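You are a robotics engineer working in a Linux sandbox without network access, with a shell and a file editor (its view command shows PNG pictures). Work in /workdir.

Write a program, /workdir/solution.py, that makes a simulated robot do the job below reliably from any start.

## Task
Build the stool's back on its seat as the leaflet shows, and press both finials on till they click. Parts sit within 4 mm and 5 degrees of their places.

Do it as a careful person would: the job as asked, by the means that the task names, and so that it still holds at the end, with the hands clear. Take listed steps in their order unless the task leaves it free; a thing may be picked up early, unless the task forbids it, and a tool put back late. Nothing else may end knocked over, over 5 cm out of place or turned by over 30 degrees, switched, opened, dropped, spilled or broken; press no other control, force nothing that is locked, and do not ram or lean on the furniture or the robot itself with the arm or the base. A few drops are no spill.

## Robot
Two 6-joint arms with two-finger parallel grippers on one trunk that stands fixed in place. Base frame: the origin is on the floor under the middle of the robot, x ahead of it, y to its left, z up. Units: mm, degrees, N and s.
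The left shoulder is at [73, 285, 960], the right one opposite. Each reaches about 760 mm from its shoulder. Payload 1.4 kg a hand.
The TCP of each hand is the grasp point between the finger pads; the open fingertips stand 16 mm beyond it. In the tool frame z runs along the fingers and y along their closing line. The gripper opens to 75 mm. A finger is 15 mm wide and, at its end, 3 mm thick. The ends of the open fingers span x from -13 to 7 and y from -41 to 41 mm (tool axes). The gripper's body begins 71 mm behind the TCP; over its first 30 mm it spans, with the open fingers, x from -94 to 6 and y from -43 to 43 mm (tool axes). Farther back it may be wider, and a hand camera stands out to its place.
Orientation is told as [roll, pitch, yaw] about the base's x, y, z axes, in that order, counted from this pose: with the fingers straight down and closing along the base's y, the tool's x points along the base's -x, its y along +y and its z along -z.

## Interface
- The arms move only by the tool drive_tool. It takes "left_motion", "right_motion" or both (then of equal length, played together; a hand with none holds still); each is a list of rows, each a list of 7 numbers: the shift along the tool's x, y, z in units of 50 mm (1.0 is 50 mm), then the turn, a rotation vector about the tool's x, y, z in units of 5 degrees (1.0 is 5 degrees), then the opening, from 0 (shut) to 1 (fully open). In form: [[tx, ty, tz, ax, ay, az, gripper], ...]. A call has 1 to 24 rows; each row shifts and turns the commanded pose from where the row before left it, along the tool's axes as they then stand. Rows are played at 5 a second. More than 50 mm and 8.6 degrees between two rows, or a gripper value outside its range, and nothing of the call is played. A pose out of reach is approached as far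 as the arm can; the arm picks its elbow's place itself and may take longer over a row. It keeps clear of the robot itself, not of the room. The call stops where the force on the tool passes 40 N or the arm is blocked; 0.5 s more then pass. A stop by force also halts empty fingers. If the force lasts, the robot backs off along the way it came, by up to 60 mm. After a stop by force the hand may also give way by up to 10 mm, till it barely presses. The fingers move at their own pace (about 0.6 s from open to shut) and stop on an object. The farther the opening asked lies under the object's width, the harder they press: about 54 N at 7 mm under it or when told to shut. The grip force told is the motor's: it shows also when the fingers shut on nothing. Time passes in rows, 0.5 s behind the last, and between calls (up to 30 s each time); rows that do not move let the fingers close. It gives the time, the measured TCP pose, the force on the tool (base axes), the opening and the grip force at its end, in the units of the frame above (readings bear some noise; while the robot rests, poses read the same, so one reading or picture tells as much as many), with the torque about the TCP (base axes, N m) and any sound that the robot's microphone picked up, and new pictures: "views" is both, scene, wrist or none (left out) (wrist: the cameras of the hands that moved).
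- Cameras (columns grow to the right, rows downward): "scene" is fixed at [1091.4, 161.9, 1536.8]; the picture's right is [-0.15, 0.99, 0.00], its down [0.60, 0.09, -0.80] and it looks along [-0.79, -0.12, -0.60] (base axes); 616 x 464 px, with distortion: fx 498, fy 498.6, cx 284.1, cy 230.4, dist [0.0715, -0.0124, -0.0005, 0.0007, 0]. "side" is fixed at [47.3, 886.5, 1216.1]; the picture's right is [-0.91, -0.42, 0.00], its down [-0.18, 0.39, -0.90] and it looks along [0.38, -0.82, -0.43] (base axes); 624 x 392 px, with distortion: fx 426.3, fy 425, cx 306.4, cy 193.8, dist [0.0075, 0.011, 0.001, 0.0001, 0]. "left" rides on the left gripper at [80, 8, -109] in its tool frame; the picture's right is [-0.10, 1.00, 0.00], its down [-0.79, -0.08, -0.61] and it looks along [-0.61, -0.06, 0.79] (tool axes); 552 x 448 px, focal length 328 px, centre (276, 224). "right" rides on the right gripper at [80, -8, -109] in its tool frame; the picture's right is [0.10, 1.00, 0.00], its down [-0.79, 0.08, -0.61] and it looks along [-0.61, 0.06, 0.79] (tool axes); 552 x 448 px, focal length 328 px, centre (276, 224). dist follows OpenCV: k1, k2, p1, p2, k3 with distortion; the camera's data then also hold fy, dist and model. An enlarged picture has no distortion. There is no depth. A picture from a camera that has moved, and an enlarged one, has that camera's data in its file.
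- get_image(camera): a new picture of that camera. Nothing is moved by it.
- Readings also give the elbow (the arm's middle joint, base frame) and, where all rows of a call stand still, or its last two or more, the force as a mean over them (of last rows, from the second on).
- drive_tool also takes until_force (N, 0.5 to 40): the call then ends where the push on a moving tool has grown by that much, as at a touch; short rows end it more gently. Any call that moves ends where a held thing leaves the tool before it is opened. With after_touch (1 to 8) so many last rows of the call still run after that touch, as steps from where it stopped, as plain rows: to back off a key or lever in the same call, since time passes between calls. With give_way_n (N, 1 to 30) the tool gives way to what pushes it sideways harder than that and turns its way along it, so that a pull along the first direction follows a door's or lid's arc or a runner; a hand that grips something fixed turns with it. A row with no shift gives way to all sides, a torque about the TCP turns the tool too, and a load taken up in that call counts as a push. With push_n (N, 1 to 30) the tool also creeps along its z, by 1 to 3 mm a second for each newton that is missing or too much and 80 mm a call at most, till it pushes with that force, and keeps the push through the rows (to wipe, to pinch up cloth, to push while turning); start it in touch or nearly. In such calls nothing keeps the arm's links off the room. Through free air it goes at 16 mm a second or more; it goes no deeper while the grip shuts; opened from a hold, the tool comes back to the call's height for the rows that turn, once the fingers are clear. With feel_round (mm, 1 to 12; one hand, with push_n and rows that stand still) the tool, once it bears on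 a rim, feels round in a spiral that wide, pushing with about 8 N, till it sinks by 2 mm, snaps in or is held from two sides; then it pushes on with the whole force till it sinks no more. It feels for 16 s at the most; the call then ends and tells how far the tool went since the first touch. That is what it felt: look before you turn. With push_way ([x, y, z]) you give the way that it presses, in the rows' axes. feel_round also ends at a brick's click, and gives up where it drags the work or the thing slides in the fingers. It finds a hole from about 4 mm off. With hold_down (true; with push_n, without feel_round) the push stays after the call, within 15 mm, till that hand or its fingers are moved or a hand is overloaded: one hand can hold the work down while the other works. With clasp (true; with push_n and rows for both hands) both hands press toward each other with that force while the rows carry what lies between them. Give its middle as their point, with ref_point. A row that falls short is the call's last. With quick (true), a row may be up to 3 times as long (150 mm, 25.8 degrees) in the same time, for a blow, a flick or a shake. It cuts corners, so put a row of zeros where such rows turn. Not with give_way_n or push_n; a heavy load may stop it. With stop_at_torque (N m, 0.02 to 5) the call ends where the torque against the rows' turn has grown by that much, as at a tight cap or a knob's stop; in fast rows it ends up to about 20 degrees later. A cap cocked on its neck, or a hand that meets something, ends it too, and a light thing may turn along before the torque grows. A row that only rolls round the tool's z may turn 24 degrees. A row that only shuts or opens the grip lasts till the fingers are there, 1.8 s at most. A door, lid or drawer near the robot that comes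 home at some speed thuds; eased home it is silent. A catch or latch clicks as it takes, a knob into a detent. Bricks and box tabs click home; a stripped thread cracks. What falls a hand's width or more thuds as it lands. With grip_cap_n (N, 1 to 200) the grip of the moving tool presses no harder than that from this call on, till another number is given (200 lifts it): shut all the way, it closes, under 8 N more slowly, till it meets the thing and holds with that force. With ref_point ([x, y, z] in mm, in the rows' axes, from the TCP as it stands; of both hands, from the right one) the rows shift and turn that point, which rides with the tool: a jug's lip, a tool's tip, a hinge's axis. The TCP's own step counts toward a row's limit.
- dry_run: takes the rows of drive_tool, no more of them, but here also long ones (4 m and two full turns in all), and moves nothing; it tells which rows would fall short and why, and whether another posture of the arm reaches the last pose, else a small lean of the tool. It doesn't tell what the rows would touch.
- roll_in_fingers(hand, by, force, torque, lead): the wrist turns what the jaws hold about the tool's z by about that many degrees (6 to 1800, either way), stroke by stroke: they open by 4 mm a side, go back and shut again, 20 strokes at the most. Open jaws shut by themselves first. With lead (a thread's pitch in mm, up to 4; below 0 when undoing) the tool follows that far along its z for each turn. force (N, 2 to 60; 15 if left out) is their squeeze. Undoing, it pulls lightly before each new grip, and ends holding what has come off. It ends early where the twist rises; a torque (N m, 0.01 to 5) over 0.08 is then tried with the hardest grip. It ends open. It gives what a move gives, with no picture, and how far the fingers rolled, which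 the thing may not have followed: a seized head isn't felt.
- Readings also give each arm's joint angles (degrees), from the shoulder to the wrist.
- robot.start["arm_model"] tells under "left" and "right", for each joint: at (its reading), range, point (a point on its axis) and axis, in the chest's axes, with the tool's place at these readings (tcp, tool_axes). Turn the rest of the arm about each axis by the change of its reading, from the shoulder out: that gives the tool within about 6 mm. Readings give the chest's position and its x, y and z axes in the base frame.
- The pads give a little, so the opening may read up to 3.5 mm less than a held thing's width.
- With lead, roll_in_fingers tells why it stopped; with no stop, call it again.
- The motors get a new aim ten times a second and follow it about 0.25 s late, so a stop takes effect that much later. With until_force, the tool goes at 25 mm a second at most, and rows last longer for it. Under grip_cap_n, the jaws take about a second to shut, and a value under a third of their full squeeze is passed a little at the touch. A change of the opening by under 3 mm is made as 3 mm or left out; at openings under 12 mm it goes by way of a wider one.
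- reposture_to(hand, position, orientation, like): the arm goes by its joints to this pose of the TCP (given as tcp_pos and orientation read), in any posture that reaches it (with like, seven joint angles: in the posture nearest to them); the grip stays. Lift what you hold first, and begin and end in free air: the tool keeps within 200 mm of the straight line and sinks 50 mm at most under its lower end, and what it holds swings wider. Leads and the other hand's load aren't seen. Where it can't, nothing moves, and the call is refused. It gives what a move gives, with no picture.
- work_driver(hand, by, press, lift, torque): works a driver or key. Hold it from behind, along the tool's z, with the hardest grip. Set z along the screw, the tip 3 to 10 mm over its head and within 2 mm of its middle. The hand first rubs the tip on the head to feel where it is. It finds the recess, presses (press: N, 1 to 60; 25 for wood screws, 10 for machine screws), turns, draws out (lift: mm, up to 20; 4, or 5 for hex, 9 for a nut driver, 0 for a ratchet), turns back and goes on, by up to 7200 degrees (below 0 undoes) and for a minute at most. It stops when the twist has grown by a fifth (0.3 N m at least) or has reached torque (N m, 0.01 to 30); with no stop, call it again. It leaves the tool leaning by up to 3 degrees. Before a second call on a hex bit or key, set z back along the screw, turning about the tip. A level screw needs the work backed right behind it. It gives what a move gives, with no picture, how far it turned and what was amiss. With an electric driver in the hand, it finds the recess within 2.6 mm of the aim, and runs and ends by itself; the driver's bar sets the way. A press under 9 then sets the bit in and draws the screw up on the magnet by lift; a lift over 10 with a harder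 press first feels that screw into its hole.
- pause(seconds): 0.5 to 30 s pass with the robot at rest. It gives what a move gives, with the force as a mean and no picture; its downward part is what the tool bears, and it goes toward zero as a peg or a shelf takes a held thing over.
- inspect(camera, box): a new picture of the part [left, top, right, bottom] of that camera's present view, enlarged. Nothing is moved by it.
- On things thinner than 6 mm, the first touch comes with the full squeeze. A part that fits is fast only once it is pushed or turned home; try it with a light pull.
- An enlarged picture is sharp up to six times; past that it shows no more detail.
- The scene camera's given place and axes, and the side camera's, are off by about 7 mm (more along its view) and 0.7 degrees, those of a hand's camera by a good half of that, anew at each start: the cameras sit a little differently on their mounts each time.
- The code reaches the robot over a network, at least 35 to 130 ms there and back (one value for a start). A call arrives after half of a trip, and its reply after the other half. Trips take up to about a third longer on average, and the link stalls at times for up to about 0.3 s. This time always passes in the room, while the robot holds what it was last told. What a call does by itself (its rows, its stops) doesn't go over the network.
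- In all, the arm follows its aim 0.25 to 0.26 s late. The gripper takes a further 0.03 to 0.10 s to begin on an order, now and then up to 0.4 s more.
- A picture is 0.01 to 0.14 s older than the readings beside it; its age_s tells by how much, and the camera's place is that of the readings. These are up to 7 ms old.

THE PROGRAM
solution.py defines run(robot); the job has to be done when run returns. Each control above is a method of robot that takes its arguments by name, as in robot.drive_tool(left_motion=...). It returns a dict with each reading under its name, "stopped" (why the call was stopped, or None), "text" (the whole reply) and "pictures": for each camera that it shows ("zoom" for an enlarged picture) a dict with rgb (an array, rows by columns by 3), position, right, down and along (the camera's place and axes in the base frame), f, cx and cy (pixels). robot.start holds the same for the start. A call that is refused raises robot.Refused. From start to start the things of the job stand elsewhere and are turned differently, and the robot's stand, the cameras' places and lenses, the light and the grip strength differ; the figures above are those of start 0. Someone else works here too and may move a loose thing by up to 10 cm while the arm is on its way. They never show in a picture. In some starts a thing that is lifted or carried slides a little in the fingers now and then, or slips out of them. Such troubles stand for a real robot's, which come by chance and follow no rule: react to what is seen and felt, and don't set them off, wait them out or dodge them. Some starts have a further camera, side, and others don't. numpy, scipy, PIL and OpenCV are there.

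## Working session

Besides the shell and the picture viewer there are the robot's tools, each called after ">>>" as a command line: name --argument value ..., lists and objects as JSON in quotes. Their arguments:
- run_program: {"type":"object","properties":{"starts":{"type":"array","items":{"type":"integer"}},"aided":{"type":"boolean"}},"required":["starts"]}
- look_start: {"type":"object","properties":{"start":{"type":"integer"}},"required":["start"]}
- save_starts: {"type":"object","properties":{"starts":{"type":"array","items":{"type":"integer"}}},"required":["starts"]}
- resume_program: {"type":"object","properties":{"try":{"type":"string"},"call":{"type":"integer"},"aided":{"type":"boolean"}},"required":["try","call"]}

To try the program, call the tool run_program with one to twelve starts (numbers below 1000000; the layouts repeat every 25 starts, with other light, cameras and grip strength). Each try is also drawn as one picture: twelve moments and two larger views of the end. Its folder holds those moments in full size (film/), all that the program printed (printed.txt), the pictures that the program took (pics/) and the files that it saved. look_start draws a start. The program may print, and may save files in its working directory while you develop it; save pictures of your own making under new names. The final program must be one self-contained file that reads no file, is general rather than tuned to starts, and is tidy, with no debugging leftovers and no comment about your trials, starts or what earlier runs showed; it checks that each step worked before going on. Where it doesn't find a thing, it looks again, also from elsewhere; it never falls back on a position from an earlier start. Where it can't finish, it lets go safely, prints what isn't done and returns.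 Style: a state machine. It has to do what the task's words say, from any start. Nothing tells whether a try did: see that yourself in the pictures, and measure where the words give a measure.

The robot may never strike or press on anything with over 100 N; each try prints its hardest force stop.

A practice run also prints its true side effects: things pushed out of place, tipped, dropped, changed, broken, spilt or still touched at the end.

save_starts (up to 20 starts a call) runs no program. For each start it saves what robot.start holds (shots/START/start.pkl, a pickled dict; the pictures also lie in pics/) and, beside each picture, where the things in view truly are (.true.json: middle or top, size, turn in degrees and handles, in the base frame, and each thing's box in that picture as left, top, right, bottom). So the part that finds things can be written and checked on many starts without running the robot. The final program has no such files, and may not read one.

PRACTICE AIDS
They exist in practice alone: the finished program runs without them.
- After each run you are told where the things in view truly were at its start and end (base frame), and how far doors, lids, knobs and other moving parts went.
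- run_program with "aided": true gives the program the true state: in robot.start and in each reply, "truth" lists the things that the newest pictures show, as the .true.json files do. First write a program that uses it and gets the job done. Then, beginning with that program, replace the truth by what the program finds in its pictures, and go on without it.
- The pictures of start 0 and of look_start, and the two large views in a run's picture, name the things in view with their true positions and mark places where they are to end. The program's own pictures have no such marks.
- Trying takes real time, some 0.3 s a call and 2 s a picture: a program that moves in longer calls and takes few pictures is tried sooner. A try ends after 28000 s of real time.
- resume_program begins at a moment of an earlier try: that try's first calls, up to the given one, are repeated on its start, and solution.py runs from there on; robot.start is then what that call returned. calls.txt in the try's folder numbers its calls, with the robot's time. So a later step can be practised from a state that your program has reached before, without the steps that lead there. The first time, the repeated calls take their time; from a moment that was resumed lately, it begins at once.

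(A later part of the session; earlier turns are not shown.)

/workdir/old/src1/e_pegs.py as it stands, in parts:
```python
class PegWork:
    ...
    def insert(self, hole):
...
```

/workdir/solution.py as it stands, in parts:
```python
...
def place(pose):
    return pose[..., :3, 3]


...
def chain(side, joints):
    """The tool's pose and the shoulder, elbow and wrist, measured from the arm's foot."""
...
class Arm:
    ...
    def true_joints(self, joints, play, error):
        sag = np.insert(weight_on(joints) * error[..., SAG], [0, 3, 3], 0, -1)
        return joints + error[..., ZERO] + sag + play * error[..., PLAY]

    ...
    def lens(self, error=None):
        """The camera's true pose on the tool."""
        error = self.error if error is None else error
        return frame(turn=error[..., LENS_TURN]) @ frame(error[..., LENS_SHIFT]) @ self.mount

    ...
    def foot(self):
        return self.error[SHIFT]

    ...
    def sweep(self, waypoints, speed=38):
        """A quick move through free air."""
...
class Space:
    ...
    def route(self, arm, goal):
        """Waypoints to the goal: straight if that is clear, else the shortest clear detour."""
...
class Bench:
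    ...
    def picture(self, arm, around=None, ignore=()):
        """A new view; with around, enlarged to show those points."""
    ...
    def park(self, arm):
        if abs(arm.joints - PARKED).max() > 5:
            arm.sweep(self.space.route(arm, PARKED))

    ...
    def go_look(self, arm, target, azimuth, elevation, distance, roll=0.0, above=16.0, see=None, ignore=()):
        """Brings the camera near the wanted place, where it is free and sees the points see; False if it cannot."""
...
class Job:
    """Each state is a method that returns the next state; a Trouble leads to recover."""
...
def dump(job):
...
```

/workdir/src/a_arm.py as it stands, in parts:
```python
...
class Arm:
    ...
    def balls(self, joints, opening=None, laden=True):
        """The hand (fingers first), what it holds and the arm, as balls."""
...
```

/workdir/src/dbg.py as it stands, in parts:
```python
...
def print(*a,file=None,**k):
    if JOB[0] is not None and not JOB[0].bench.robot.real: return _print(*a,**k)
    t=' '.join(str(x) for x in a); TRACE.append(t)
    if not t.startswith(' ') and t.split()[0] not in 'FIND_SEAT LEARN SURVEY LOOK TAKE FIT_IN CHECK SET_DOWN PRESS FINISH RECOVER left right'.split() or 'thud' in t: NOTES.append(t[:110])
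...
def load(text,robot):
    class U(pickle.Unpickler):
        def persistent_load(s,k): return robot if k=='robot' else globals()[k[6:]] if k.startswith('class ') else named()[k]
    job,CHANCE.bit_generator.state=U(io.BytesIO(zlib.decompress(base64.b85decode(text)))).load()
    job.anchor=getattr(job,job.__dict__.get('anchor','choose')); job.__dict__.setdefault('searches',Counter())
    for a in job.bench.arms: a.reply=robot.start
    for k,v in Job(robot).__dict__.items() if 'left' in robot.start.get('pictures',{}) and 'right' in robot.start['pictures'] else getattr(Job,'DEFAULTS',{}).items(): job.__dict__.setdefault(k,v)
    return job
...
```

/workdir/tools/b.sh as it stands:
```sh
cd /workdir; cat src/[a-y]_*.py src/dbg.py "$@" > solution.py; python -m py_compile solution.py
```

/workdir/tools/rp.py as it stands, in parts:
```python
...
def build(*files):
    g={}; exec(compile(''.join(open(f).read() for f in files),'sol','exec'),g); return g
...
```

```bash
cd /workdir && ls runs | tail -15; ls runs/022_start4 runs/022_start4/film; grep -n -v '^   fit' runs/022_start4/printed.txt | sed -n '/TAKE.*finial/,$p' | cut -c1-220 | head -70
```

```text
020_start13
020_start18
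020_start2
020_start5
021_start1
022_start0
022_start1
022_start13
022_start19
022_start2
022_start20
022_start3
022_start4
022_start5
022_start6
runs/022_start4:
calls.txt
film
film.png
log.pkl
pics
printed.txt
solution.py
states.pkl

runs/022_start4/film:
00_0s.png
01_50s.png
02_84s.png
03_168s.png
04_285s.png
05_444s.png
06_617s.png
07_866s.png
08_1070s.png
09_1318s.png
10_1544s.png
11_1865s.png
10:TAKE #70 t=134 right finial no. 10 at [  -6.  -207.4  -13.3] cost 50 tilt 4 head -255 -> (array([-112., -105.,   15.]), 79)
12:   approach right 1 miss [0.6 0.  0. ] bias [ 0.1  0.1 -0.1  0.2  0.2  0.1]
13:SET_DOWN #77 t=154 
14:   release: off [-3.1  1.6  1.2] lean 79.0@-19 yaw -21.4 F [-2.1 -3.   4.4] w 28.1
15:TAKE #84 t=170 right spindle no. 3 at [ -17.4 -253.8   60.6] cost 6 tilt 54 head 22 -> spindle 6
18:   approach right 2 miss [-1.4  0.6 -2.4] bias [-0.1 -0.3 -0.2 -0.1  0.1  0.1]
19:FIT_IN #93 t=199 
21:   approach right 3 miss [ 0.1 -0.2 -0.2] bias [-0.1 -0.2  0.3 -0.5  0.1  0.1]
23:   approach right 3 miss [-0.2 -1.   1.4] bias [ 0.1 -0.3  0.2 -0.3  0.3  0. ]
25:   sink: tcp off [-0.2 -0.3 -0. ] turn [ 0.1 -0.2  0. ] F [-7.3 -8.2  2.7] w 16.4
26:CHECK #110 t=235 
27:   release: off [-0.3 -0.3 -0. ] lean 0.2@-165 yaw 45.0 F [-7.3 -8.2  2.7] w 16.4
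29:TAKE #114 t=239 right spindle no. 7 at [  53.4 -395.1   60.6] cost 7 tilt 58 head 0 -> spindle 5
32:   approach right 1 miss [-0.2  0.2 -1.9] bias [ 0.  -0.3  0.1 -0.1  0.1  0.1]
33:FIT_IN #121 t=262 
35:   approach right 2 miss [-0.3  0.5  2.1] bias [ 0.   0.1  0.3 -0.3  0.1  0.1]
37:   sink: tcp off [-0.3 -1.2  0.1] turn [ 0.3  0.3 -0. ] F [-4.7 -4.6  4.5] w 16.4
38:CHECK #133 t=285 
39:   release: off [-0.2 -1.3  0.1] lean 0.4@-49 yaw 52.5 F [-4.7 -4.6  4.5] w 16.4
41:TAKE #137 t=289 right spindle no. 4 at [ -16.9 -324.1   60.6] cost 6 tilt 54 head 0 -> spindle 4
44:   approach right 2 miss [-2.4  0.4 -4.7] bias [-0.  -0.7  0.1  0.   0.3  0. ]
45:FIT_IN #145 t=311 
47:   approach right 3 miss [-1.3 -0.9 -4.1] bias [-0.  -1.1  0.6 -0.4  0.1  0.1]
49:   approach right 2 miss [-0.3 -0.  -1.2] bias [ 0.  -1.2  0.2 -0.1  0.2 -0. ]
51:   sink: tcp off [0.3 0.4 3. ] turn [ 0.3 -0.  -0.1] F [2.2 1.2 3.2] w 16.4
52:CHECK #161 t=345 
53:   release: off [0.3 0.3 3. ] lean 0.3@-91 yaw 67.4 F [2.2 1.2 3.2] w 16.4
55:TAKE #165 t=349 right spindle no. 8 at [  53.6 -324.2   60.6] cost 6 tilt 54 head 7 -> spindle 3
58:   approach right 2 miss [ 0.7 -0.9 -0.1] bias [ 0.1 -0.7  0.1  0.   0.3  0.2]
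59:FIT_IN #173 t=372 
61:   approach right 2 miss [-0.3 -0.8  0.9] bias [ 0.1 -0.2  0.3 -0.3  0.2  0.1]
63:   approach right 1 miss [0.2 0.4 0.9] bias [ 0.  -0.2  0.4 -0.4 -0.  -0. ]
65:   sink: tcp off [-0.9 -0.4  0.1] turn [-0.1  0.1  0.1] F [-0.1 -0.1  4.2] w 16.4
66:CHECK #187 t=398 
67:   release: off [-0.8 -0.3  0.1] lean 0.1@30 yaw 52.6 F [-0.1 -0.1  4.2] w 16.4
69:TAKE #191 t=402 right spindle no. 6 at [  53.7 -254.    60.6] cost 6 tilt 54 head 22 -> spindle 2
72:   approach right 2 miss [-0.7  0.1 -2.1] bias [ 0.1 -0.7  0.2 -0.2  0.3  0.1]
73:FIT_IN #199 t=426 
75:   approach right 2 miss [ 0.6 -0.3 -0.1] bias [ 0.  -0.5  0.3 -0.2  0.2  0.1]
77:   sink: tcp off [-0.4 -0.6 -0.8] turn [ 0.2  0.1 -0.1] F [0.2 0.1 3.5] w 16.4
78:CHECK #210 t=444 
79:   release: off [-0.3 -0.6 -0.8] lean 0.2@-50 yaw 37.4 F [0.2 0.1 3.5] w 16.4
81:TAKE #214 t=449 right spindle no. 5 at [ 124.  -324.9   60.6] cost 6 tilt 54 head 7 -> spindle 1
84:   approach right 2 miss [-1.4 -0.3 -2.8] bias [-0.  -0.7  0.1  0.1  0.1 -0.1]
85:FIT_IN #222 t=468 
87:   approach right 1 miss [-0.1 -0.4 -1.5] bias [ 0.1 -0.4  0.2 -0.1  0.3 -0. ]
89:   sink: tcp off [-0.3 -0.2 -0.4] turn [0.2 0.3 0.1] F [-2.1 -1.6  4.5] w 16.4
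90:CHECK #232 t=484 
91:   release: off [-0.1 -0.3 -0.4] lean 0.4@-29 yaw 30.1 F [-2.1 -1.6  4.5] w 16.4
93:TAKE #236 t=488 left post no. 1 at [ 124.  -253.8   76.2] cost 7 tilt 61 head -45 -> left post
96:   approach left 1 miss [ 0.4  1.6 -0.4] bias [ 0.1  0.1 -0.2  0.1  0.   0.1]
97:FIT_IN #245 t=512 
100:   approach left 3 miss [-2.2 -0.1 -3.9] bias [ 0.1 -0.5 -0.  -0.4  0.1  0.1]
103:   approach left 3 miss [-0.4  0.5 -0.3] bias [ 0.3 -0.6 -0.  -0.7  0.2  0.2]
106:   approach left 3 miss [-0.3 -0.2 -0.6] bias [ 0.3 -0.6  0.  -1.1  0.4 -0. ]
109:   sink: tcp off [ 0.8 -0.6  2.7] turn [-0.3 -0.7  0.2] F [-2.1  1.2  4.6] w 24.2
110:CHECK #267 t=565 
111:   release: off [ 0.4 -0.5  2.7] lean 0.7@158 yaw -7.3 F [-2.1  1.2  4.6] w 24.2
113:TAKE #271 t=569 right post no. 2 at [ 124.4 -394.7   76.2] cost 5 tilt 54 head 0 -> right post
116:   approach right 2 miss [ 0.7  0.3 -2.8] bias [-0.1 -0.8  0.1  0.3  0.2  0.1]
117:FIT_IN #279 t=591 
120:   approach right 3 miss [-1.4 -0.  -0.8] bias [ 0.2 -0.8 -0.1 -0.2  0.5  0. ]
123:   sink: tcp off [0.6 0.9 2.6] turn [ 0.2 -0.2  0. ] F [-2.2 -2.1  5.5] w 24.2
124:CHECK #291 t=617 
125:   release: off [0.5 0.8 2.6] lean 0.3@-129 yaw 30.0 F [-2.2 -2.1  5.5] w 24.2
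127:LOOK #295 t=621 
129:TAKE #298 t=628 left rail no. 9 at [-17.3 408.4 -13.1] cost 9 tilt 39 head -13 -> rail
131:the rail is not seen in front of the hand
132:RECOVER #301 t=633 
133:LOOK #302 t=635 
```

```bash
cd /workdir && python - <<'E'
import pickle,glob,re
for d in sorted(glob.glob('runs/02*_start*'))+sorted(glob.glob('runs/01*_start*')):
    try: L=pickle.load(open(d+'/log.pkl','rb'))
    except Exception as e: continue
    for i,e in enumerate(L):
        t=e.get('reply',{}).get('text','')
        for line in t.split('\n'):
            if 'lean' in line and 'leant' in line or 'robot\'s body' in line or 'meet' in line:
                print(d[5:],i,line[:200])
E
```

```text
020_start0 288 stopped in row 11 (left hand): the force on the tool passed its limit at 46 N (the readings are from after the stop) (hand on the robot's body); the commanded pose is now the measured one
020_start0 332 right hand out of reach, approached as far as the arm can: row 9 (row 9: the arm would meet the robot's body; short by 4.0 mm and 1.0 degrees)
020_start0 532 the right wrist leant on something, up to 5 N
020_start18 280 right hand out of reach, approached as far as the arm can: row 8 (row 8: the arm would meet the other arm; short by 5.0 mm and 0.0 degrees)
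020_start2 158 right hand out of reach, approached as far as the arm can: row 10 (row 10: the arm would meet the other arm; short by 3.0 mm and 0.0 degrees)
020_start2 159 right hand out of reach, approached as far as the arm can: row 13 (row 13: the arm would meet the other arm; short by 3.0 mm and 0.0 degrees)
020_start2 160 right hand out of reach, approached as far as the arm can: row 13 (row 13: the arm would meet the other arm; short by 3.0 mm and 0.0 degrees)
020_start2 163 right hand out of reach, approached as far as the arm can: row 13 (row 13: the arm would meet the other arm; short by 3.0 mm and 0.0 degrees)
020_start2 164 right hand out of reach, approached as far as the arm can: row 13 (row 13: the arm would meet the other arm; short by 3.0 mm and 0.0 degrees)
020_start2 165 right hand out of reach, approached as far as the arm can: row 13 (row 13: the arm would meet the other arm; short by 3.0 mm and 0.0 degrees)
020_start2 169 right hand out of reach, approached as far as the arm can: row 13 (row 13: the arm would meet the other arm; short by 3.0 mm and 0.0 degrees)
020_start2 170 right hand out of reach, approached as far as the arm can: row 13 (row 13: the arm would meet the other arm; short by 3.0 mm and 0.0 degrees)
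020_start2 173 right hand out of reach, approached as far as the arm can: row 10 (row 10: the arm would meet the other arm; short by 5.0 mm and 0.0 degrees)
020_start2 181 right hand out of reach, approached as far as the arm can: row 8 (row 8: the arm would meet the other arm; short by 4.0 mm and 0.0 degrees)
020_start2 189 right hand out of reach, approached as far as the arm can: row 10 (row 10: the arm would meet the other arm; short by 4.0 mm and 0.0 degrees)
020_start5 77 right hand out of reach, approached as far as the arm can: row 2 (row 2: the arm would meet the robot's body; short by 5.0 mm and 1.0 degrees)
020_start5 170 right hand out of reach, approached as far as the arm can: row 16 (row 16: the arm would meet the robot's body; short by 21.0 mm and 6.0 degrees)
020_start5 508 right hand out of reach, approached as far as the arm can: row 2 (row 2: the arm would meet the robot's body; short by 8.0 mm and 1.0 degrees)
020_start5 509 right hand out of reach, approached as far as the arm can: row 5 (row 5: the arm would meet the robot's body; short by 7.0 mm and 1.0 degrees)
020_start5 514 right hand out of reach, approached as far as the arm can: row 3 (row 3: the arm would meet the robot's body; short by 3.0 mm and 0.0 degrees)
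020_start5 521 right hand out of reach, approached as far as the arm can: row 2 (row 2: the arm would meet the robot's body; short by 16.0 mm and 2.0 degrees)
020_start5 522 right hand out of reach, approached as far as the arm can: row 5 (row 5: the arm would meet the robot's body; short by 8.0 mm and 1.0 degrees)
020_start5 527 right hand out of reach, approached as far as the arm can: row 9 (row 9: the arm would meet the robot's body; short by 5.0 mm and 0.0 degrees)
020_start5 528 right hand out of reach, approached as far as the arm can: row 1 (row 1: the arm would meet the robot's body; short by 7.0 mm and 2.0 degrees)
020_start5 531 right hand out of reach, approached as far as the arm can: row 3 (row 3: the arm would meet the robot's body; short by 15.0 mm and 4.0 degrees)
020_start5 536 right hand out of reach, approached as far as the arm can: row 1 (row 1: the arm would meet the robot's body; short by 8.0 mm and 2.0 degrees)
021_start1 5 right hand would fall short: row 23, 24 (row 23: the arm would meet the robot's body; short by 17.0 mm and 4.0 degrees; no clear posture reaches the last pose from here; it does with the tool turned b
021_start1 6 right hand would fall short: row 20, 21, 22, 23, 24 (row 20: the arm would meet the robot's body; short by 4.0 mm and 1.0 degrees; no clear posture reaches the last pose from here; it does with the to
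021_start1 8 right hand would fall short: row 16, 17, 18, 19, 20, 21, 22, 23, 24 (row 16: the arm would meet the robot's body; short by 7.0 mm and 1.0 degrees; no clear posture reaches the last pose from here; it 
021_start1 11 right hand would fall short: row 20, 21, 22, 23, 24 (row 20: the arm would meet the robot's body; short by 7.0 mm and 1.0 degrees; no clear posture reaches the last pose from here)
021_start1 14 right hand would fall short: row 22, 23, 24 (row 22: the arm would meet the robot's body; short by 10.0 mm and 3.0 degrees; no clear posture reaches the last pose from here)
021_start1 17 right hand would fall short: row 20, 21, 22, 23, 24 (row 20: the arm would meet the robot's body; short by 19.0 mm and 1.0 degrees; no clear posture reaches the last pose from here)
021_start1 21 right hand would fall short: row 20, 21, 22, 23, 24 (row 20: the arm would meet the robot's body; short by 14.0 mm and 2.0 degrees; no clear posture reaches the last pose from here)
021_start1 29 right hand would fall short: row 17, 18, 19, 20, 21, 22, 23, 24 (row 17: the arm would meet the robot's body; short by 3.0 mm and 0.0 degrees; no clear posture reaches the last pose from here)
021_start1 31 right hand would fall short: row 19, 20, 21, 22, 23, 24 (row 19: the arm would meet the robot's body; short by 5.0 mm and 2.0 degrees; no clear posture reaches the last pose from here)
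021_start1 35 right hand would fall short: row 23, 24 (row 23: the arm would meet the robot's body; short by 5.0 mm and 2.0 degrees; no clear posture reaches the last pose from here; it does with the tool turned by
021_start1 36 right hand would fall short: row 24 (row 24: the arm would meet the robot's body; short by 5.0 mm and 2.0 degrees; no clear posture reaches the last pose from here; it does with the tool turned by [-1
021_start1 37 right hand would fall short: row 20, 21, 22, 23, 24 (row 20: the arm would meet the robot's body; short by 16.0 mm and 2.0 degrees; no clear posture reaches the last pose from here)
021_start1 39 right hand would fall short: row 22, 23, 24 (row 22: the arm would meet the robot's body; short by 7.0 mm and 1.0 degrees; no clear posture reaches the last pose from here)
021_start1 41 right hand would fall short: row 21, 22, 23, 24 (row 21: the arm would meet the robot's body; short by 14.0 mm and 3.0 degrees; no clear posture reaches the last pose from here)
021_start1 43 right hand would fall short: row 23, 24 (row 23: the arm would meet the robot's body; short by 5.0 mm and 2.0 degrees; no clear posture reaches the last pose from here)
021_start1 44 right hand would fall short: row 23, 24 (row 23: the arm would meet the robot's body; short by 4.0 mm and 1.0 degrees; no clear posture reaches the last pose from here; it does with the tool turned by
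021_start1 46 right hand would fall short: row 24 (row 24: the arm would meet the robot's body; short by 8.0 mm and 1.0 degrees; no clear posture reaches the last pose from here; it does with the tool turned by [24
021_start1 51 right hand would fall short: row 24 (row 24: the arm would meet the robot's body; short by 5.0 mm and 1.0 degrees; no clear posture reaches the last pose from here; it does with the tool turned by [-1
021_start1 53 right hand would fall short: row 22, 23, 24 (row 22: the arm would meet the robot's body; short by 9.0 mm and 1.0 degrees; no clear posture reaches the last pose from here)
021_start1 56 right hand would fall short: row 23, 24 (row 23: the arm would meet the robot's body; short by 4.0 mm and 1.0 degrees; no clear posture reaches the last pose from here)
021_start1 58 right hand would fall short: row 24 (row 24: the arm would meet the robot's body; short by 12.0 mm and 4.0 degrees; no clear posture reaches the last pose from here; it does with the tool turned by [-
021_start1 59 right hand would fall short: row 20, 21, 22, 23, 24 (row 20: the arm would meet the robot's body; short by 3.0 mm and 1.0 degrees; no clear posture reaches the last pose from here; it does with the to
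021_start1 63 right hand would fall short: row 23, 24 (row 23: the arm would meet the robot's body; short by 14.0 mm and 0.0 degrees; no clear posture reaches the last pose from here; it does with the tool turned b
021_start1 66 right hand would fall short: row 19, 20, 21, 22, 23, 24 (row 19: the arm would meet the robot's body; short by 4.0 mm and 0.0 degrees; no clear posture reaches the last pose from here)
021_start1 68 right hand would fall short: row 20, 21, 22, 23, 24 (row 20: the arm would meet the robot's body; short by 6.0 mm and 1.0 degrees; no clear posture reaches the last pose from here)
021_start1 70 right hand would fall short: row 15, 16, 17, 18, 19, 20, 21, 22, 23, 24 (row 15: the arm would meet the robot's body; short by 5.0 mm and 1.0 degrees; no clear posture reaches the last pose from here;
021_start1 72 right hand would fall short: row 21, 22, 23, 24 (row 21: the arm would meet the robot's body; short by 11.0 mm and 3.0 degrees; no clear posture reaches the last pose from here)
021_start1 74 right hand would fall short: row 21, 22, 23, 24 (row 21: the arm would meet the robot's body; short by 12.0 mm and 4.0 degrees; no clear posture reaches the last pose from here)
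021_start1 76 right hand would fall short: row 23, 24 (row 23: the arm would meet the robot's body; short by 10.0 mm and 3.0 degrees; no clear posture reaches the last pose from here; it does with the tool turned b
021_start1 78 right hand would fall short: row 22, 23, 24 (row 22: the arm would meet the robot's body; short by 8.0 mm and 3.0 degrees; no clear posture reaches the last pose from here)
021_start1 79 right hand would fall short: row 21, 22, 23, 24 (row 21: the arm would meet the robot's body; short by 3.0 mm and 1.0 degrees; no clear posture reaches the last pose from here; it does with the tool t
021_start1 80 right hand would fall short: row 18, 19, 20, 21, 22, 23, 24 (row 18: the arm would meet the robot's body; short by 6.0 mm and 1.0 degrees; no clear posture reaches the last pose from here; it does wit
021_start1 82 right hand would fall short: row 22, 23, 24 (row 22: the arm would meet the robot's body; short by 3.0 mm and 1.0 degrees; no clear posture reaches the last pose from here; it does with the tool turne
021_start1 85 right hand would fall short: row 21, 22, 23, 24 (row 21: the arm would meet the robot's body; short by 4.0 mm and 1.0 degrees; no clear posture reaches the last pose from here)
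021_start1 87 right hand would fall short: row 24 (row 24: the arm would meet the robot's body; short by 11.0 mm and 2.0 degrees; no clear posture reaches the last pose from here; it does with the tool turned by [-
021_start1 89 right hand would fall short: row 23, 24 (row 23: the arm would meet the robot's body; short by 19.0 mm and 3.0 degrees; no clear posture reaches the last pose from here; it does with the tool turned b
021_start1 90 right hand would fall short: row 23 (row 23: the arm would meet the robot's body; short by 3.0 mm and 0.0 degrees; no clear posture reaches the last pose from here; it does with the tool turned by [-2
021_start1 92 right hand would fall short: row 21, 22, 23, 24 (row 21: the arm would meet the robot's body; short by 11.0 mm and 3.0 degrees; no clear posture reaches the last pose from here)
021_start1 94 right hand would fall short: row 20, 21, 22, 23, 24 (row 20: the arm would meet the robot's body; short by 9.0 mm and 2.0 degrees; no clear posture reaches the last pose from here)
021_start1 97 right hand would fall short: row 23, 24 (row 23: the arm would meet the robot's body; short by 10.0 mm and 3.0 degrees; no clear posture reaches the last pose from here; it does with the tool turned b
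021_start1 100 right hand would fall short: row 23, 24 (row 23: the arm would meet the robot's body; short by 10.0 mm and 2.0 degrees; no clear posture reaches the last pose from here; it does with the tool turned b
021_start1 102 right hand would fall short: row 19, 20, 21, 22, 23, 24 (row 19: the arm would meet the robot's body; short by 7.0 mm and 4.0 degrees; no clear posture reaches the last pose from here)
021_start1 107 right hand would fall short: row 22, 23, 24 (row 22: the arm would meet the robot's body; short by 13.0 mm and 1.0 degrees; no clear posture reaches the last pose from here)
021_start1 112 right hand would fall short: row 21, 22, 23, 24 (row 21: the arm would meet the robot's body; short by 11.0 mm and 4.0 degrees; no clear posture reaches the last pose from here; it does with the tool 
021_start1 115 right hand would fall short: row 22, 23, 24 (row 22: the arm would meet the robot's body; short by 15.0 mm and 6.0 degrees; no clear posture reaches the last pose from here)
021_start1 116 right hand would fall short: row 18, 19, 20, 21, 22, 23, 24 (row 18: the arm would meet the robot's body; short by 3.0 mm and 1.0 degrees; no clear posture reaches the last pose from here; it does wit
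021_start1 120 right hand would fall short: row 24 (row 24: the arm would meet the robot's body; short by 6.0 mm and 1.0 degrees; no clear posture reaches the last pose from here; it does with the tool turned by [-1
021_start1 123 right hand would fall short: row 20, 21, 22, 23, 24 (row 20: the arm would meet the robot's body; short by 6.0 mm and 1.0 degrees; no clear posture reaches the last pose from here)
021_start1 126 right hand would fall short: row 22, 23, 24 (row 22: the arm would meet the robot's body; short by 10.0 mm and 2.0 degrees; no clear posture reaches the last pose from here; it does with the tool turn
021_start1 130 right hand would fall short: row 22, 23, 24 (row 22: the arm would meet the robot's body; short by 8.0 mm and 2.0 degrees; no clear posture reaches the last pose from here)
021_start1 131 right hand would fall short: row 23, 24 (row 23: the arm would meet the robot's body; short by 6.0 mm and 1.0 degrees; no clear posture reaches the last pose from here; it does with the tool turned by
021_start1 132 right hand would fall short: row 18, 19, 20, 21, 22, 23, 24 (row 18: the arm would meet the robot's body; short by 4.0 mm and 0.0 degrees; no clear posture reaches the last pose from here; it does wit
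021_start1 135 right hand would fall short: row 21, 22, 23, 24 (row 21: the arm would meet the robot's body; short by 9.0 mm and 3.0 degrees; no clear posture reaches the last pose from here)
021_start1 138 right hand would fall short: row 22, 23, 24 (row 22: the arm would meet the robot's body; short by 7.0 mm and 1.0 degrees; no clear posture reaches the last pose from here)
< truncated lines 81-154 >
..., 24 (row 21: the arm would meet the other arm; short by 32.0 mm and 4.0 degrees; no clear posture reaches the last pose from here; it does with the tool tur
021_start1 400 right hand would fall short: row 18, 19, 20, 21, 22, 23, 24 (row 18: the arm would meet the other arm; short by 6.0 mm and 1.0 degrees; no clear posture reaches the last pose from here; it does with t
021_start1 403 right hand would fall short: row 23, 24 (row 23: the arm would meet the other arm; short by 7.0 mm and 1.0 degrees; no clear posture reaches the last pose from here; it does with the tool turned by [1
021_start1 404 right hand would fall short: row 24 (row 24: the arm would meet the other arm; short by 5.0 mm and 0.0 degrees; no clear posture reaches the last pose from here; it does with the tool turned by [7.0, 
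021_start1 405 right hand would fall short: row 20, 21, 22, 23, 24 (row 20: the arm would meet the other arm; short by 4.0 mm and 0.0 degrees; no clear posture reaches the last pose from here; it does with the tool 
021_start1 406 right hand would fall short: row 24 (row 24: the arm would meet the other arm; short by 3.0 mm and 0.0 degrees; no clear posture reaches the last pose from here; it does with the tool turned by [5.0, 
021_start1 407 right hand would fall short: row 20, 21, 22, 23, 24 (row 20: the arm would meet the other arm; short by 17.0 mm and 1.0 degrees; no clear posture reaches the last pose from here; it does with the tool
021_start1 408 right hand would fall short: row 21, 22, 23, 24 (row 21: the arm would meet the other arm; short by 5.0 mm and 0.0 degrees; no clear posture reaches the last pose from here; it does with the tool turn
021_start1 409 right hand would fall short: row 22, 23, 24 (row 22: the arm would meet the other arm; short by 22.0 mm and 3.0 degrees; no clear posture reaches the last pose from here; it does with the tool turned 
021_start1 410 right hand would fall short: row 20, 21, 22, 23, 24 (row 20: the arm would meet the other arm; short by 4.0 mm and 0.0 degrees; no clear posture reaches the last pose from here; it does with the tool 
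021_start1 411 right hand would fall short: row 18, 19, 20, 21, 22, 23, 24 (row 18: the arm would meet the other arm; short by 5.0 mm and 0.0 degrees; no clear posture reaches the last pose from here; it does with t
021_start1 412 right hand would fall short: row 24 (row 24: the arm would meet the other arm; short by 4.0 mm and 0.0 degrees; no clear posture reaches the last pose from here; it does with the tool turned by [2.0, 
021_start1 413 right hand would fall short: row 21, 22, 23, 24 (row 21: the arm would meet the other arm; short by 14.0 mm and 1.0 degrees; no clear posture reaches the last pose from here; it does with the tool tur
021_start1 414 right hand would fall short: row 22, 23, 24 (row 22: the arm would meet the other arm; short by 4.0 mm and 0.0 degrees; no clear posture reaches the last pose from here; it does with the tool turned b
021_start1 415 right hand would fall short: row 22, 23, 24 (row 22: the arm would meet the other arm; short by 4.0 mm and 0.0 degrees; no clear posture reaches the last pose from here; it does with the tool turned b
021_start1 416 right hand would fall short: row 24 (row 24: the arm would meet the other arm; short by 4.0 mm and 0.0 degrees; no clear posture reaches the last pose from here; it does with the tool turned by [3.0, 
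021_start1 419 right hand would fall short: row 18, 19, 20, 21, 22, 23, 24 (row 18: the arm would meet the other arm; short by 15.0 mm and 1.0 degrees; another posture of the arm reaches the last pose)
021_start1 420 right hand would fall short: row 22, 23, 24 (row 22: the arm would meet the other arm; short by 5.0 mm and 0.0 degrees; no clear posture reaches the last pose from here; it does with the tool turned b
021_start1 422 right hand would fall short: row 21, 22, 23, 24 (row 21: the arm would meet the other arm; short by 4.0 mm and 0.0 degrees; no clear posture reaches the last pose from here; it does with the tool turn
021_start1 425 right hand would fall short: row 23, 24 (row 23: the arm would meet the other arm; short by 29.0 mm and 4.0 degrees; no clear posture reaches the last pose from here; it does with the tool turned by [
021_start1 426 right hand would fall short: row 18, 19, 20, 21, 22, 23, 24 (row 18: the arm would meet the other arm; short by 4.0 mm and 1.0 degrees; no clear posture reaches the last pose from here; it does with t
021_start1 429 right hand would fall short: row 19, 20, 21, 22, 23, 24 (row 19: the arm would meet the other arm; short by 13.0 mm and 1.0 degrees; no clear posture reaches the last pose from here; it does with the 
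021_start1 430 right hand would fall short: row 22, 23, 24 (row 22: the arm would meet the other arm; short by 4.0 mm and 0.0 degrees; no clear posture reaches the last pose from here; it does with the tool turned b
021_start1 432 right hand would fall short: row 21, 22, 23, 24 (row 21: the arm would meet the other arm; short by 32.0 mm and 2.0 degrees; no clear posture reaches the last pose from here; it does with the tool tur
021_start1 433 right hand would fall short: row 18, 19, 20, 21, 22, 23, 24 (row 18: the arm would meet the other arm; short by 7.0 mm and 0.0 degrees; no clear posture reaches the last pose from here; it does with t
021_start1 434 right hand would fall short: row 22, 23, 24 (row 22: the arm would meet the other arm; short by 17.0 mm and 1.0 degrees; no clear posture reaches the last pose from here; it does with the tool turned 
021_start1 435 right hand would fall short: row 22, 23, 24 (row 22: the arm would meet the other arm; short by 7.0 mm and 0.0 degrees; no clear posture reaches the last pose from here; it does with the tool turned b
021_start1 436 right hand would fall short: row 22, 23, 24 (row 22: the arm would meet the other arm; short by 20.0 mm and 1.0 degrees; another posture of the arm reaches the last pose)
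021_start1 437 right hand would fall short: row 21, 22, 23, 24 (row 21: the arm would meet the other arm; short by 6.0 mm and 0.0 degrees; no clear posture reaches the last pose from here; it does with the tool turn
021_start1 438 right hand would fall short: row 20, 21, 22, 23, 24 (row 20: the arm would meet the other arm; short by 33.0 mm and 1.0 degrees; no clear posture reaches the last pose from here; it does with the tool
021_start1 439 right hand would fall short: row 17, 18, 19, 20, 21, 22, 23, 24 (row 17: the arm would meet the other arm; short by 4.0 mm and 0.0 degrees; no clear posture reaches the last pose from here; it does wi
021_start1 440 right hand would fall short: row 23, 24 (row 23: the arm would meet the other arm; short by 9.0 mm and 0.0 degrees; no clear posture reaches the last pose from here; it does with the tool turned by [1
021_start1 441 right hand would fall short: row 24 (row 24: the arm would meet the other arm; short by 7.0 mm and 0.0 degrees; no clear posture reaches the last pose from here; it does with the tool turned by [10.0,
021_start1 442 right hand would fall short: row 21, 22, 23, 24 (row 21: the arm would meet the other arm; short by 14.0 mm and 1.0 degrees; no clear posture reaches the last pose from here; it does with the tool tur
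021_start1 443 right hand would fall short: row 22, 23, 24 (row 22: the arm would meet the other arm; short by 5.0 mm and 1.0 degrees; no clear posture reaches the last pose from here; it does with the tool turned b
021_start1 446 right hand would fall short: row 22, 23, 24 (row 22: the arm would meet the other arm; short by 12.0 mm and 0.0 degrees; no clear posture reaches the last pose from here; it does with the tool turned 
021_start1 447 right hand would fall short: row 22, 23, 24 (row 22: the arm would meet the other arm; short by 4.0 mm and 0.0 degrees; no clear posture reaches the last pose from here; it does with the tool turned b
021_start1 448 right hand would fall short: row 22, 23, 24 (row 22: the arm would meet the other arm; short by 24.0 mm and 3.0 degrees; no clear posture reaches the last pose from here; it does with the tool turned 
021_start1 449 right hand would fall short: row 19, 20, 21, 22, 23, 24 (row 19: the arm would meet the other arm; short by 3.0 mm and 0.0 degrees; no clear posture reaches the last pose from here; it does with the t
021_start1 450 right hand would fall short: row 23, 24 (row 23: the arm would meet the other arm; short by 19.0 mm and 1.0 degrees; no clear posture reaches the last pose from here; it does with the tool turned by [
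021_start1 451 right hand would fall short: row 21, 22, 23, 24 (row 21: the arm would meet the other arm; short by 5.0 mm and 0.0 degrees; no clear posture reaches the last pose from here; it does with the tool turn
021_start1 453 right hand would fall short: row 23, 24 (row 23: the arm would meet the other arm; short by 20.0 mm and 0.0 degrees; no clear posture reaches the last pose from here; it does with the tool turned by [
021_start1 454 right hand would fall short: row 20, 21, 22, 23, 24 (row 20: the arm would meet the other arm; short by 5.0 mm and 0.0 degrees; no clear posture reaches the last pose from here; it does with the tool 
021_start1 457 right hand would fall short: row 22, 23, 24 (row 22: the arm would meet the other arm; short by 20.0 mm and 2.0 degrees; no clear posture reaches the last pose from here; it does with the tool turned 
021_start1 458 right hand would fall short: row 20, 21, 22, 23, 24 (row 20: the arm would meet the other arm; short by 4.0 mm and 0.0 degrees; no clear posture reaches the last pose from here; it does with the tool 
021_start1 460 right hand would fall short: row 24 (row 24: the arm would meet the other arm; short by 7.0 mm and 0.0 degrees; no clear posture reaches the last pose from here; it does with the tool turned by [8.0, 
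021_start1 461 right hand would fall short: row 24 (row 24: the arm would meet the other arm; short by 6.0 mm and 0.0 degrees; no clear posture reaches the last pose from here; it does with the tool turned by [8.0, 
021_start1 468 right hand out of reach, approached as far as the arm can: row 9 (row 9: the arm would meet the robot's body; short by 28.0 mm and 4.0 degrees)
022_start4 336 the right forearm leant on something, up to 7 N
022_start4 339 the right forearm leant on something, up to 12 N
022_start4 340 the right forearm leant on something, up to 14 N
022_start4 341 the right forearm leant on something, up to 16 N
022_start4 342 the right forearm leant on something, up to 16 N
022_start4 343 the right forearm leant on something, up to 14 N
022_start4 344 the right forearm leant on something, up to 16 N
022_start4 345 the right forearm leant on something, up to 15 N
022_start4 352 the right forearm leant on something, up to 12 N
022_start4 353 the right forearm leant on something, up to 12 N
022_start4 354 the right forearm leant on something, up to 10 N
022_start4 355 the right forearm leant on something, up to 13 N
022_start4 356 the right forearm leant on something, up to 12 N
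022_start4 357 the right forearm leant on something, up to 13 N
022_start4 358 the right forearm leant on something, up to 13 N
022_start5 381 right hand out of reach, approached as far as the arm can: row 10 (row 10: the arm would meet the robot's body; short by 9.0 mm and 6.0 degrees)
022_start5 391 right hand out of reach, approached as far as the arm can: row 10 (row 10: the arm would meet the robot's body; short by 6.0 mm and 4.0 degrees)
022_start5 395 right hand out of reach, approached as far as the arm can: row 4 (row 4: the arm would meet the robot's body; short by 8.0 mm and 1.0 degrees)
022_start5 397 right hand out of reach, approached as far as the arm can: row 3 (row 3: the arm would meet the robot's body; short by 8.0 mm and 1.0 degrees)
022_start5 399 right hand out of reach, approached as far as the arm can: row 3 (row 3: the arm would meet the robot's body; short by 8.0 mm and 2.0 degrees)
022_start5 408 right hand out of reach, approached as far as the arm can: row 11 (row 11: the arm would meet the robot's body; short by 8.0 mm and 7.0 degrees)
022_start5 418 right hand out of reach, approached as far as the arm can: row 10 (row 10: the arm would meet the robot's body; short by 6.0 mm and 6.0 degrees)
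022_start5 426 right hand out of reach, approached as far as the arm can: row 9 (row 9: the arm would meet the robot's body; short by 6.0 mm and 6.0 degrees)
022_start5 434 right hand out of reach, approached as far as the arm can: row 11 (row 11: the arm would meet the robot's body; short by 3.0 mm and 2.0 degrees)
022_start5 444 right hand out of reach, approached as far as the arm can: row 10 (row 10: the arm would meet the robot's body; short by 7.0 mm and 5.0 degrees)
022_start5 452 right hand out of reach, approached as far as the arm can: row 8 (row 8: the arm would meet the robot's body; short by 3.0 mm and 3.0 degrees)
022_start5 456 right hand out of reach, approached as far as the arm can: row 6 (row 6: the arm would meet the robot's body; short by 11.0 mm and 2.0 degrees)
022_start5 458 right hand out of reach, approached as far as the arm can: row 6 (row 6: the arm would meet the robot's body; short by 16.0 mm and 3.0 degrees)
022_start5 460 right hand out of reach, approached as far as the arm can: row 2 (row 2: the arm would meet the robot's body; short by 4.0 mm and 1.0 degrees)
022_start5 469 right hand out of reach, approached as far as the arm can: row 11 (row 11: the arm would meet the robot's body; short by 6.0 mm and 5.0 degrees)
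022_start5 479 right hand out of reach, approached as far as the arm can: row 9 (row 9: the arm would meet the robot's body; short by 6.0 mm and 6.0 degrees)
022_start5 489 right hand out of reach, approached as far as the arm can: row 9 (row 9: the arm would meet the robot's body; short by 8.0 mm and 0.0 degrees)
022_start5 493 right hand out of reach, approached as far as the arm can: row 5 (row 5: the arm would meet the robot's body; short by 9.0 mm and 0.0 degrees)
022_start5 495 right hand out of reach, approached as far as the arm can: row 2 (row 2: the arm would meet the robot's body; short by 5.0 mm and 0.0 degrees)
022_start5 497 right hand out of reach, approached as far as the arm can: row 2 (row 2: the arm would meet the robot's body; short by 6.0 mm and 0.0 degrees)
022_start5 514 the right forearm leant on something, up to 14 N
022_start5 515 the right forearm leant on something, up to 14 N
022_start5 516 the right forearm leant on something, up to 42 N
022_start5 517 the right forearm leant on something, up to 42 N
022_start5 518 the right forearm leant on something, up to 26 N
022_start5 519 the right forearm leant on something, up to 19 N
022_start5 520 the right forearm leant on something, up to 19 N
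022_start5 527 right hand out of reach, approached as far as the arm can: row 16 (row 16: the arm would meet the robot's body; short by 5.0 mm and 0.0 degrees)
```

```bash
cd /workdir && python - <<'E'
import pickle,numpy as np
np.set_printoptions(precision=1,suppress=True,linewidth=200)
for d,ks in (('runs/022_start4',[335,336,337,338,339,340,341,352,355]),('runs/022_start5',[512,513,514,515,516,517,518,519,520,521]),('runs/020_start0',[532])):
    L=pickle.load(open(d+'/log.pkl','rb'))
    for i in ks:
        r=L[i]['reply']; t=[l for l in r.get('text','').split('\n') if 'leant' in l]
        print(d[5:],i,L[i]['name'],r.get('clock'),r.get('right_joint angles'),r.get('right_tcp_pos'),r.get('right_elbow'),t[0][-30:] if t else '')
L=pickle.load(open('runs/022_start4/log.pkl','rb'))
print(L[0]['reply']['arm_model']['right'])
E
grep -n -v '^   fit' runs/022_start5/printed.txt | grep -A14 'TAKE #50[0-9]\|TAKE #51[0-9]' | cut -c1-200 | head -30; ls runs/022_start5/film
```

```text
022_start4 335 get_image None None None None 
022_start4 336 drive_tool 713.1 [30.7, 47.4, 0.0, 79.1, 59.4, 67.7, 62.6] [357.3, -7.9, 831.3] [244.0, -191.1, 1139.1]  leant on something, up to 7 N
022_start4 337 pause 714.6 [30.5, 47.4, 0.0, 79.1, 59.8, 67.7, 62.7] [357.5, -10.0, 831.5] [245.2, -191.0, 1139.1] 
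022_start4 338 get_image None None None None 
022_start4 339 drive_tool 717.2 [31.3, 46.6, 0.0, 84.2, 47.2, 67.3, 65.6] [371.4, 7.6, 814.1] [240.9, -190.0, 1141.0] leant on something, up to 12 N
022_start4 340 drive_tool 720.6 [31.5, 46.4, 0.0, 85.2, 45.6, 66.3, 66.4] [370.4, 11.7, 813.9] [240.0, -190.1, 1142.0] leant on something, up to 14 N
022_start4 341 drive_tool 723.9 [31.6, 46.2, 0.0, 85.6, 45.0, 66.3, 66.6] [369.6, 12.2, 813.0] [239.1, -190.1, 1143.1] leant on something, up to 16 N
022_start4 352 drive_tool 753.4 [35.6, 46.7, 0.0, 80.9, 50.5, 73.7, 60.2] [360.0, 16.9, 815.6] [233.0, -177.0, 1140.9] leant on something, up to 12 N
022_start4 355 drive_tool 761.7 [36.3, 47.1, 0.0, 82.8, 48.6, 73.6, 60.7] [352.6, 18.6, 805.2] [231.9, -173.9, 1140.1] leant on something, up to 13 N
022_start5 512 drive_tool 1088.6 [41.3, 37.0, 0.0, 123.7, 45.9, 92.3, -8.8] [196.5, -198.0, 764.5] [193.9, -182.0, 1170.8] 
022_start5 513 drive_tool 1091.8 [41.2, 28.8, 0.0, 122.5, 55.1, 92.3, -8.9] [197.9, -196.9, 809.8] [171.1, -202.9, 1191.0] 
022_start5 514 drive_tool 1097.6 [31.3, 26.6, 0.0, 115.2, 46.5, 64.5, 68.4] [252.5, -56.1, 838.7] [178.1, -228.0, 1195.9] leant on something, up to 14 N
022_start5 515 pause 1099.1 [31.3, 26.7, 0.0, 115.2, 46.1, 64.3, 68.5] [253.4, -55.0, 838.2] [178.1, -228.0, 1195.9] leant on something, up to 14 N
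022_start5 516 drive_tool 1102.5 [31.2, 27.9, 0.0, 116.3, 40.3, 64.2, 68.8] [262.9, -49.4, 825.6] [183.1, -225.9, 1193.1] leant on something, up to 42 N
022_start5 517 drive_tool 1104.9 [31.0, 26.8, 0.0, 116.5, 40.5, 64.2, 68.8] [264.4, -49.8, 830.5] [179.1, -228.2, 1196.1] leant on something, up to 42 N
022_start5 518 drive_tool 1107.2 [31.0, 26.7, 0.0, 116.6, 40.8, 64.2, 68.8] [263.4, -50.3, 831.4] [178.9, -228.8, 1195.8] leant on something, up to 26 N
022_start5 519 drive_tool 1108.5 [31.0, 26.7, 0.0, 116.6, 40.8, 64.2, 68.8] [263.4, -50.3, 831.4] [178.9, -228.8, 1195.8] leant on something, up to 19 N
022_start5 520 drive_tool 1111.3 [27.8, 21.6, 0.0, 111.3, 52.8, 64.3, 65.3] [273.9, -65.2, 879.3] [163.9, -244.9, 1205.0] leant on something, up to 19 N
022_start5 521 drive_tool 1114.6 [51.1, 8.9, 0.0, 110.0, 58.7, 88.8, 26.7] [214.5, -71.2, 913.9] [98.1, -253.0, 1221.0] 
020_start0 532 drive_tool 1147.8 [41.3, -13.7, 0.0, 113.3, 76.9, 92.1, 4.0] [196.9, -183.9, 992.1] [28.0, -328.1, 1216.0]  leant on something, up to 5 N
{'at': [-41.61, 4.88, 0.0, 101.55, 74.15, 90.28, -41.05], 'range': [[-148.0, 173.0], [-88.0, 118.0], [0.0, 0.0], [2.0, 175.0], [-88.0, 88.0], [2.0, 178.0], [-118.0, 118.0]], 'point': [[60.0, -300.0, -40.9], [75.0, -313.3, 0.0], [75.0, -313.3, 0.0], [91.8, -328.2, 263.0], [280.2, -495.5, 251.3], [309.1, -521.2, 176.9], [279.2, -494.9, 142.0]], 'axis': [[0.0, 0.0, 1.0], [0.664, 0.7477, 0.0], [0.0, 0.0, 0.0], [0.664, 0.7477, 0.0], [0.664, 0.7477, 0.0], [-0.7477, 0.664, 0.0101], [-0.0108, 0.0031, -0.9999]], 'slides': [False, False, False, False, False, False, False], 'tcp': [233.8, -494.1, 11.5], 'tool_axes': [[-0.9999, 0.0097, 0.0108], [0.0097, 1.0, 0.003], [-0.0108, 0.0031, -0.9999]]}
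267:TAKE #505 t=1066 right finial no. 10 at [-156.9 -245.3   -6. ] cost 23 tilt -24 head 52 -> (array([-112., -105.,   22.]), 0)
269:   approach right 2 miss [-2.6 -1.7 -1.8] bias [ 0.1 -0.2 -0.1 -0.   0.   0.1]
270:SET_DOWN #513 t=1092 
271:  SOUND 514 heard pop
272:   release: off [21.8  4.6 36.7] lean 6.7@-153 yaw -38.8 F [-0.7 -0.8  3.1] w 28.1
273:LOOK #520 t=1111 
275:LOOK #523 t=1116 
277:TAKE #526 t=1122 right finial no. 10 at [-119.8 -209.2  -13.2] cost 29 tilt 35 head 83 -> (array([-112., -105.,   22.]), 0)
278:SHORT 527 right row 16 (row 16: the arm would meet the robot's body; short by 5.0 mm and 0.0 degrees)
280:   approach right 2 miss [-2.  -1.2 -1.9] bias [ 0.  -0.4 -0.4  0.4 -0.1 -0.3]
281:SET_DOWN #535 t=1148 
282:   release: off [-2.5 -0.2  5. ] lean 1.8@-19 yaw 142.0 F [-1.6 -0.9  4.1] w 28.1
283:LOOK #542 t=1167 
285:TAKE #545 t=1173 right finial no. 10 at [-110.9  -98.8   22.6] cost 5 tilt 20 head 67 -> right finial
287:   approach right 2 miss [ 0.4 -0.4 -0.5] bias [ 0.1 -0.2 -0.3  0.4  0.   0. ]
00_0s.png
01_38s.png
02_74s.png
03_142s.png
04_213s.png
05_301s.png
06_427s.png
07_587s.png
08_809s.png
09_956s.png
10_1121s.png
11_1250s.png
```

View /workdir/start0/pics/000_side.png

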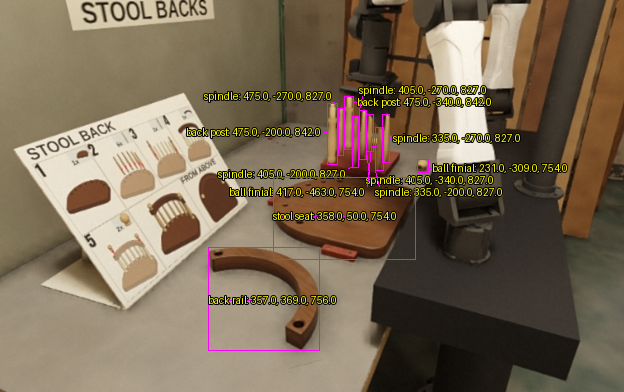

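```bash
cd /workdir && cat tools/res.py tools/sf.py; grep -n 'TAKE' runs/022_start0/printed.txt | head -3
```

```text
"""res.py RUN call [state] [extra.py]: builds solution.py to resume RUN at that call"""
import sys,pickle,glob,os
D,n=sys.argv[1],int(sys.argv[2]); S=pickle.load(open(glob.glob(f'/workdir/runs/{D}*')[0]+'/states.pkl','rb'))
keys=[k for k in S if k[0]==n and (len(sys.argv)<4 or k[1]==sys.argv[3])]; print(keys); k=keys[0]
open('/workdir/dev/resume.py','w').write(f"RESUME=({k[1]!r},{S[k]!r}); OFFSET={n}\n")
os.system('sh /workdir/tools/b.sh dev/resume.py '+' '.join(sys.argv[4:]))
"""sf.py RUN call state last: resume from a checkpoint offline with the present code; draws the fits"""
import sys; sys.path.insert(0,'/workdir/tools')
from fits import *
import pickle
def from_state(D,n,state,last,own=False,quiet=False,patch=None):
    D=glob.glob(f'/workdir/runs/{D}*')[0]
    g=build(D+'/solution.py') if own else build(*sorted(glob.glob('/workdir/src/[a-y]_*.py')),'/workdir/src/dbg.py')
    import re; m=re.search(r'OFFSET=(\d+)',open(D+'/solution.py').read()); off=int(m.group(1)) if m else 0
    S=pickle.load(open(D+'/states.pkl','rb')); R=Replay(D,last-off); R.n=n-off; R.start=R.reply(n-off)
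    g.update(KEEP=True,RESUME=(state,S[n,state]),OFFSET=n)
    if patch: patch(g)
    with contextlib.redirect_stdout(io.StringIO() if quiet else sys.stdout):
        try: g['run'](R)
        except End as e: print(e)
    return g
if __name__=='__main__':
    g=from_state(sys.argv[1],int(sys.argv[2]),sys.argv[3],int(sys.argv[4]),own='own' in sys.argv)
    ims=pics(g,lambda n:True); cv2.imwrite('/workdir/tmp/a.png',mont(ims,min(4,len(ims)),448,448))
8:TAKE #64 t=98 left spindle no. 6 at [ -19.9 -252.9   60.6] cost 5 tilt 54 head -59 -> spindle 6
20:TAKE #90 t=181 right spindle no. 8 at [  50.9 -252.9   60.6] cost 7 tilt 54 head -7 -> spindle 5
34:TAKE #119 t=248 right spindle no. 5 at [  51.9 -393.7   60.6] cost 6 tilt 54 head 22 -> spindle 4
```

```bash
cd /workdir && cat > dev/t29.py <<'E'

def shoot(s):
    b=s.bench; R,L=b.right,b.left; out=[]
    b.park(L)
    R.sweep(s.space.route(R,np.array([25.,15,100,40,90,0])))
    pose,(sh,el,wr)=chain(R.side,R.true_joints(R.joints,0,R.error)); wr=wr+R.foot; el=el+R.foot
    mid=(wr+place(R.pose))/2
    def shot(tag):
        v=b.picture(L); out.append(dict(tag=tag,rgb=v.rgb,cam=v.camera,f=v.focal,c=v.centre,q=R.true_joints(R.joints,0,R.error),foot=R.foot.copy(),lens=R.lens()))
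    for q in ([25.,15,100,40,90,0],[25.,15,100,40,60,60],[55.,5,95,40,90,0],[0.,15,100,0,90,0]):
        try: R.sweep(s.space.route(R,np.array(q)))
        except Trouble as t: print(t); continue
        pose,(sh,el,wr)=chain(R.side,R.true_joints(R.joints,0,R.error)); wr=wr+R.foot; el=el+R.foot
        mid=(2*wr+place(R.pose))/3
        for az,e in ((115,5),(140,25)):
            if b.go_look(L,mid,az,e,430,above=10): shot((q,az,e))
        b.park(L)
    pickle.dump(out,open('shots.pkl','wb'))
Job.shoot=shoot
RESUME=('shoot',RESUME[1])
E
python tools/res.py 022_start0 64 take dev/t29.py && tail -3 solution.py | cut -c1-100
```

```text
[(64, 'take')]
    pickle.dump(out,open('shots.pkl','wb'))
Job.shoot=shoot
RESUME=('shoot',RESUME[1])
```

>>> resume_program --try "runs/022_start0" --call 64 --aided true

```text
start 0: the program ran to its end; ended at 177 s after 41 calls; force stops 0; side effects: none; picture: runs/023_start0/film.png
truly, at the start (base frame, mm): back post middle [475.0, -340.0, 842.0], turned -90.0 degrees; spindle middle [405.0, -200.0, 827.0], turned -90.0 degrees; spindle middle [335.0, -270.0, 827.0], turned -90.0 degrees; spindle middle [405.0, -270.0, 827.0], turned -90.0 degrees; spindle middle [405.0, -340.0, 827.0], turned -90.0 degrees; spindle middle [475.0, -270.0, 827.0], turned -90.0 degrees; spindle middle [335.0, -200.0, 827.0], turned -90.0 degrees; back post middle [475.0, -200.0, 842.0], turned -90.0 degrees; back rail middle [357.0, 369.0, 756.0], turned 154.0 degrees; ball finial middle [417.0, -463.0, 754.0], turned -75.0 degrees; ball finial middle [231.0, -309.0, 754.0], turned 82.0 degrees; stool seat middle [358.0, 50.0, 754.0], turned -90.0 degrees
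truly, at the end (base frame, mm): back post middle [475.0, -340.0, 842.0], turned -90.0 degrees; spindle middle [405.0, -200.0, 827.0], turned -90.0 degrees; spindle middle [335.0, -270.0, 827.0], turned -90.0 degrees; spindle middle [405.0, -270.0, 827.0], turned -90.0 degrees; spindle middle [405.0, -340.0, 827.0], turned -90.0 degrees; spindle middle [475.0, -270.0, 827.0], turned -90.0 degrees; spindle middle [335.0, -200.0, 827.0], turned -90.0 degrees; back post middle [475.0, -200.0, 842.0], turned -90.0 degrees; back rail middle [357.0, 369.0, 756.0], turned 154.0 degrees; ball finial middle [417.0, -463.0, 754.0], turned -75.0 degrees; ball finial middle [231.0, -309.0, 754.0], turned 82.0 degrees; carpenter pencil middle [789.0, -443.0, 743.0], turned -84.0 degrees; leaflet middle [660.0, 316.0, 873.0], turned -86.0 degrees; stool seat middle [358.0, 50.0, 754.0], turned -90.0 degrees
END #105 t=177 placed 0
```

```bash
cd /workdir && cat > dev/t30.py <<'E'
import sys,glob,pickle; sys.path.insert(0,'/workdir/tools')
from fits import *
g=build(*sorted(glob.glob('/workdir/src/[a-y]_*.py')))
S=pickle.load(open('/workdir/runs/023_start0/shots.pkl','rb'))
class A(g['Arm']):
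    def __init__(s,d): s.side=1; s.d=d; s.load=np.zeros((0,4)); s.error=np.zeros(24); s.error[6:9]=d['foot']; s.opening=s.width=43
    def lens(s,e=None): return s.d['lens']
ims=[]
for d in S:
    im=cv2.resize((255*(d['rgb'][...,::-1]/255.)**0.55).astype(np.uint8),None,fx=1.5,fy=1.5)
    B=A(d).balls(d['q'])[36:]
    px=(g['rays'](d['cam'],B[:,:3])*d['f']+d['c']+.5)*1.5; depth=((B[:,:3]-d['cam'][:3,3])@d['cam'][:3,2])
    for p,r,z in zip(px,B[:,3],depth):
        if z>50: cv2.circle(im,p.astype(int).tolist(),int(1.5*r*d['f']/z),(0,255,0),1)
    im=im[::-1,::-1].copy(); cv2.putText(im,str(d['tag']),(5,650),0,0.6,(0,255,255),2); ims.append(im[:])
print(len(ims))
sel=[int(a) for a in sys.argv[1:]]
ims=[ims[k] for k in sel]
cv2.imwrite('/workdir/tmp/a.png',np.vstack([np.hstack(ims[k:k+2]) for k in range(0,len(ims),2)]))
E
rm -f tmp/a.png; python dev/t30.py 0 1 2 4
```

```text
7
```

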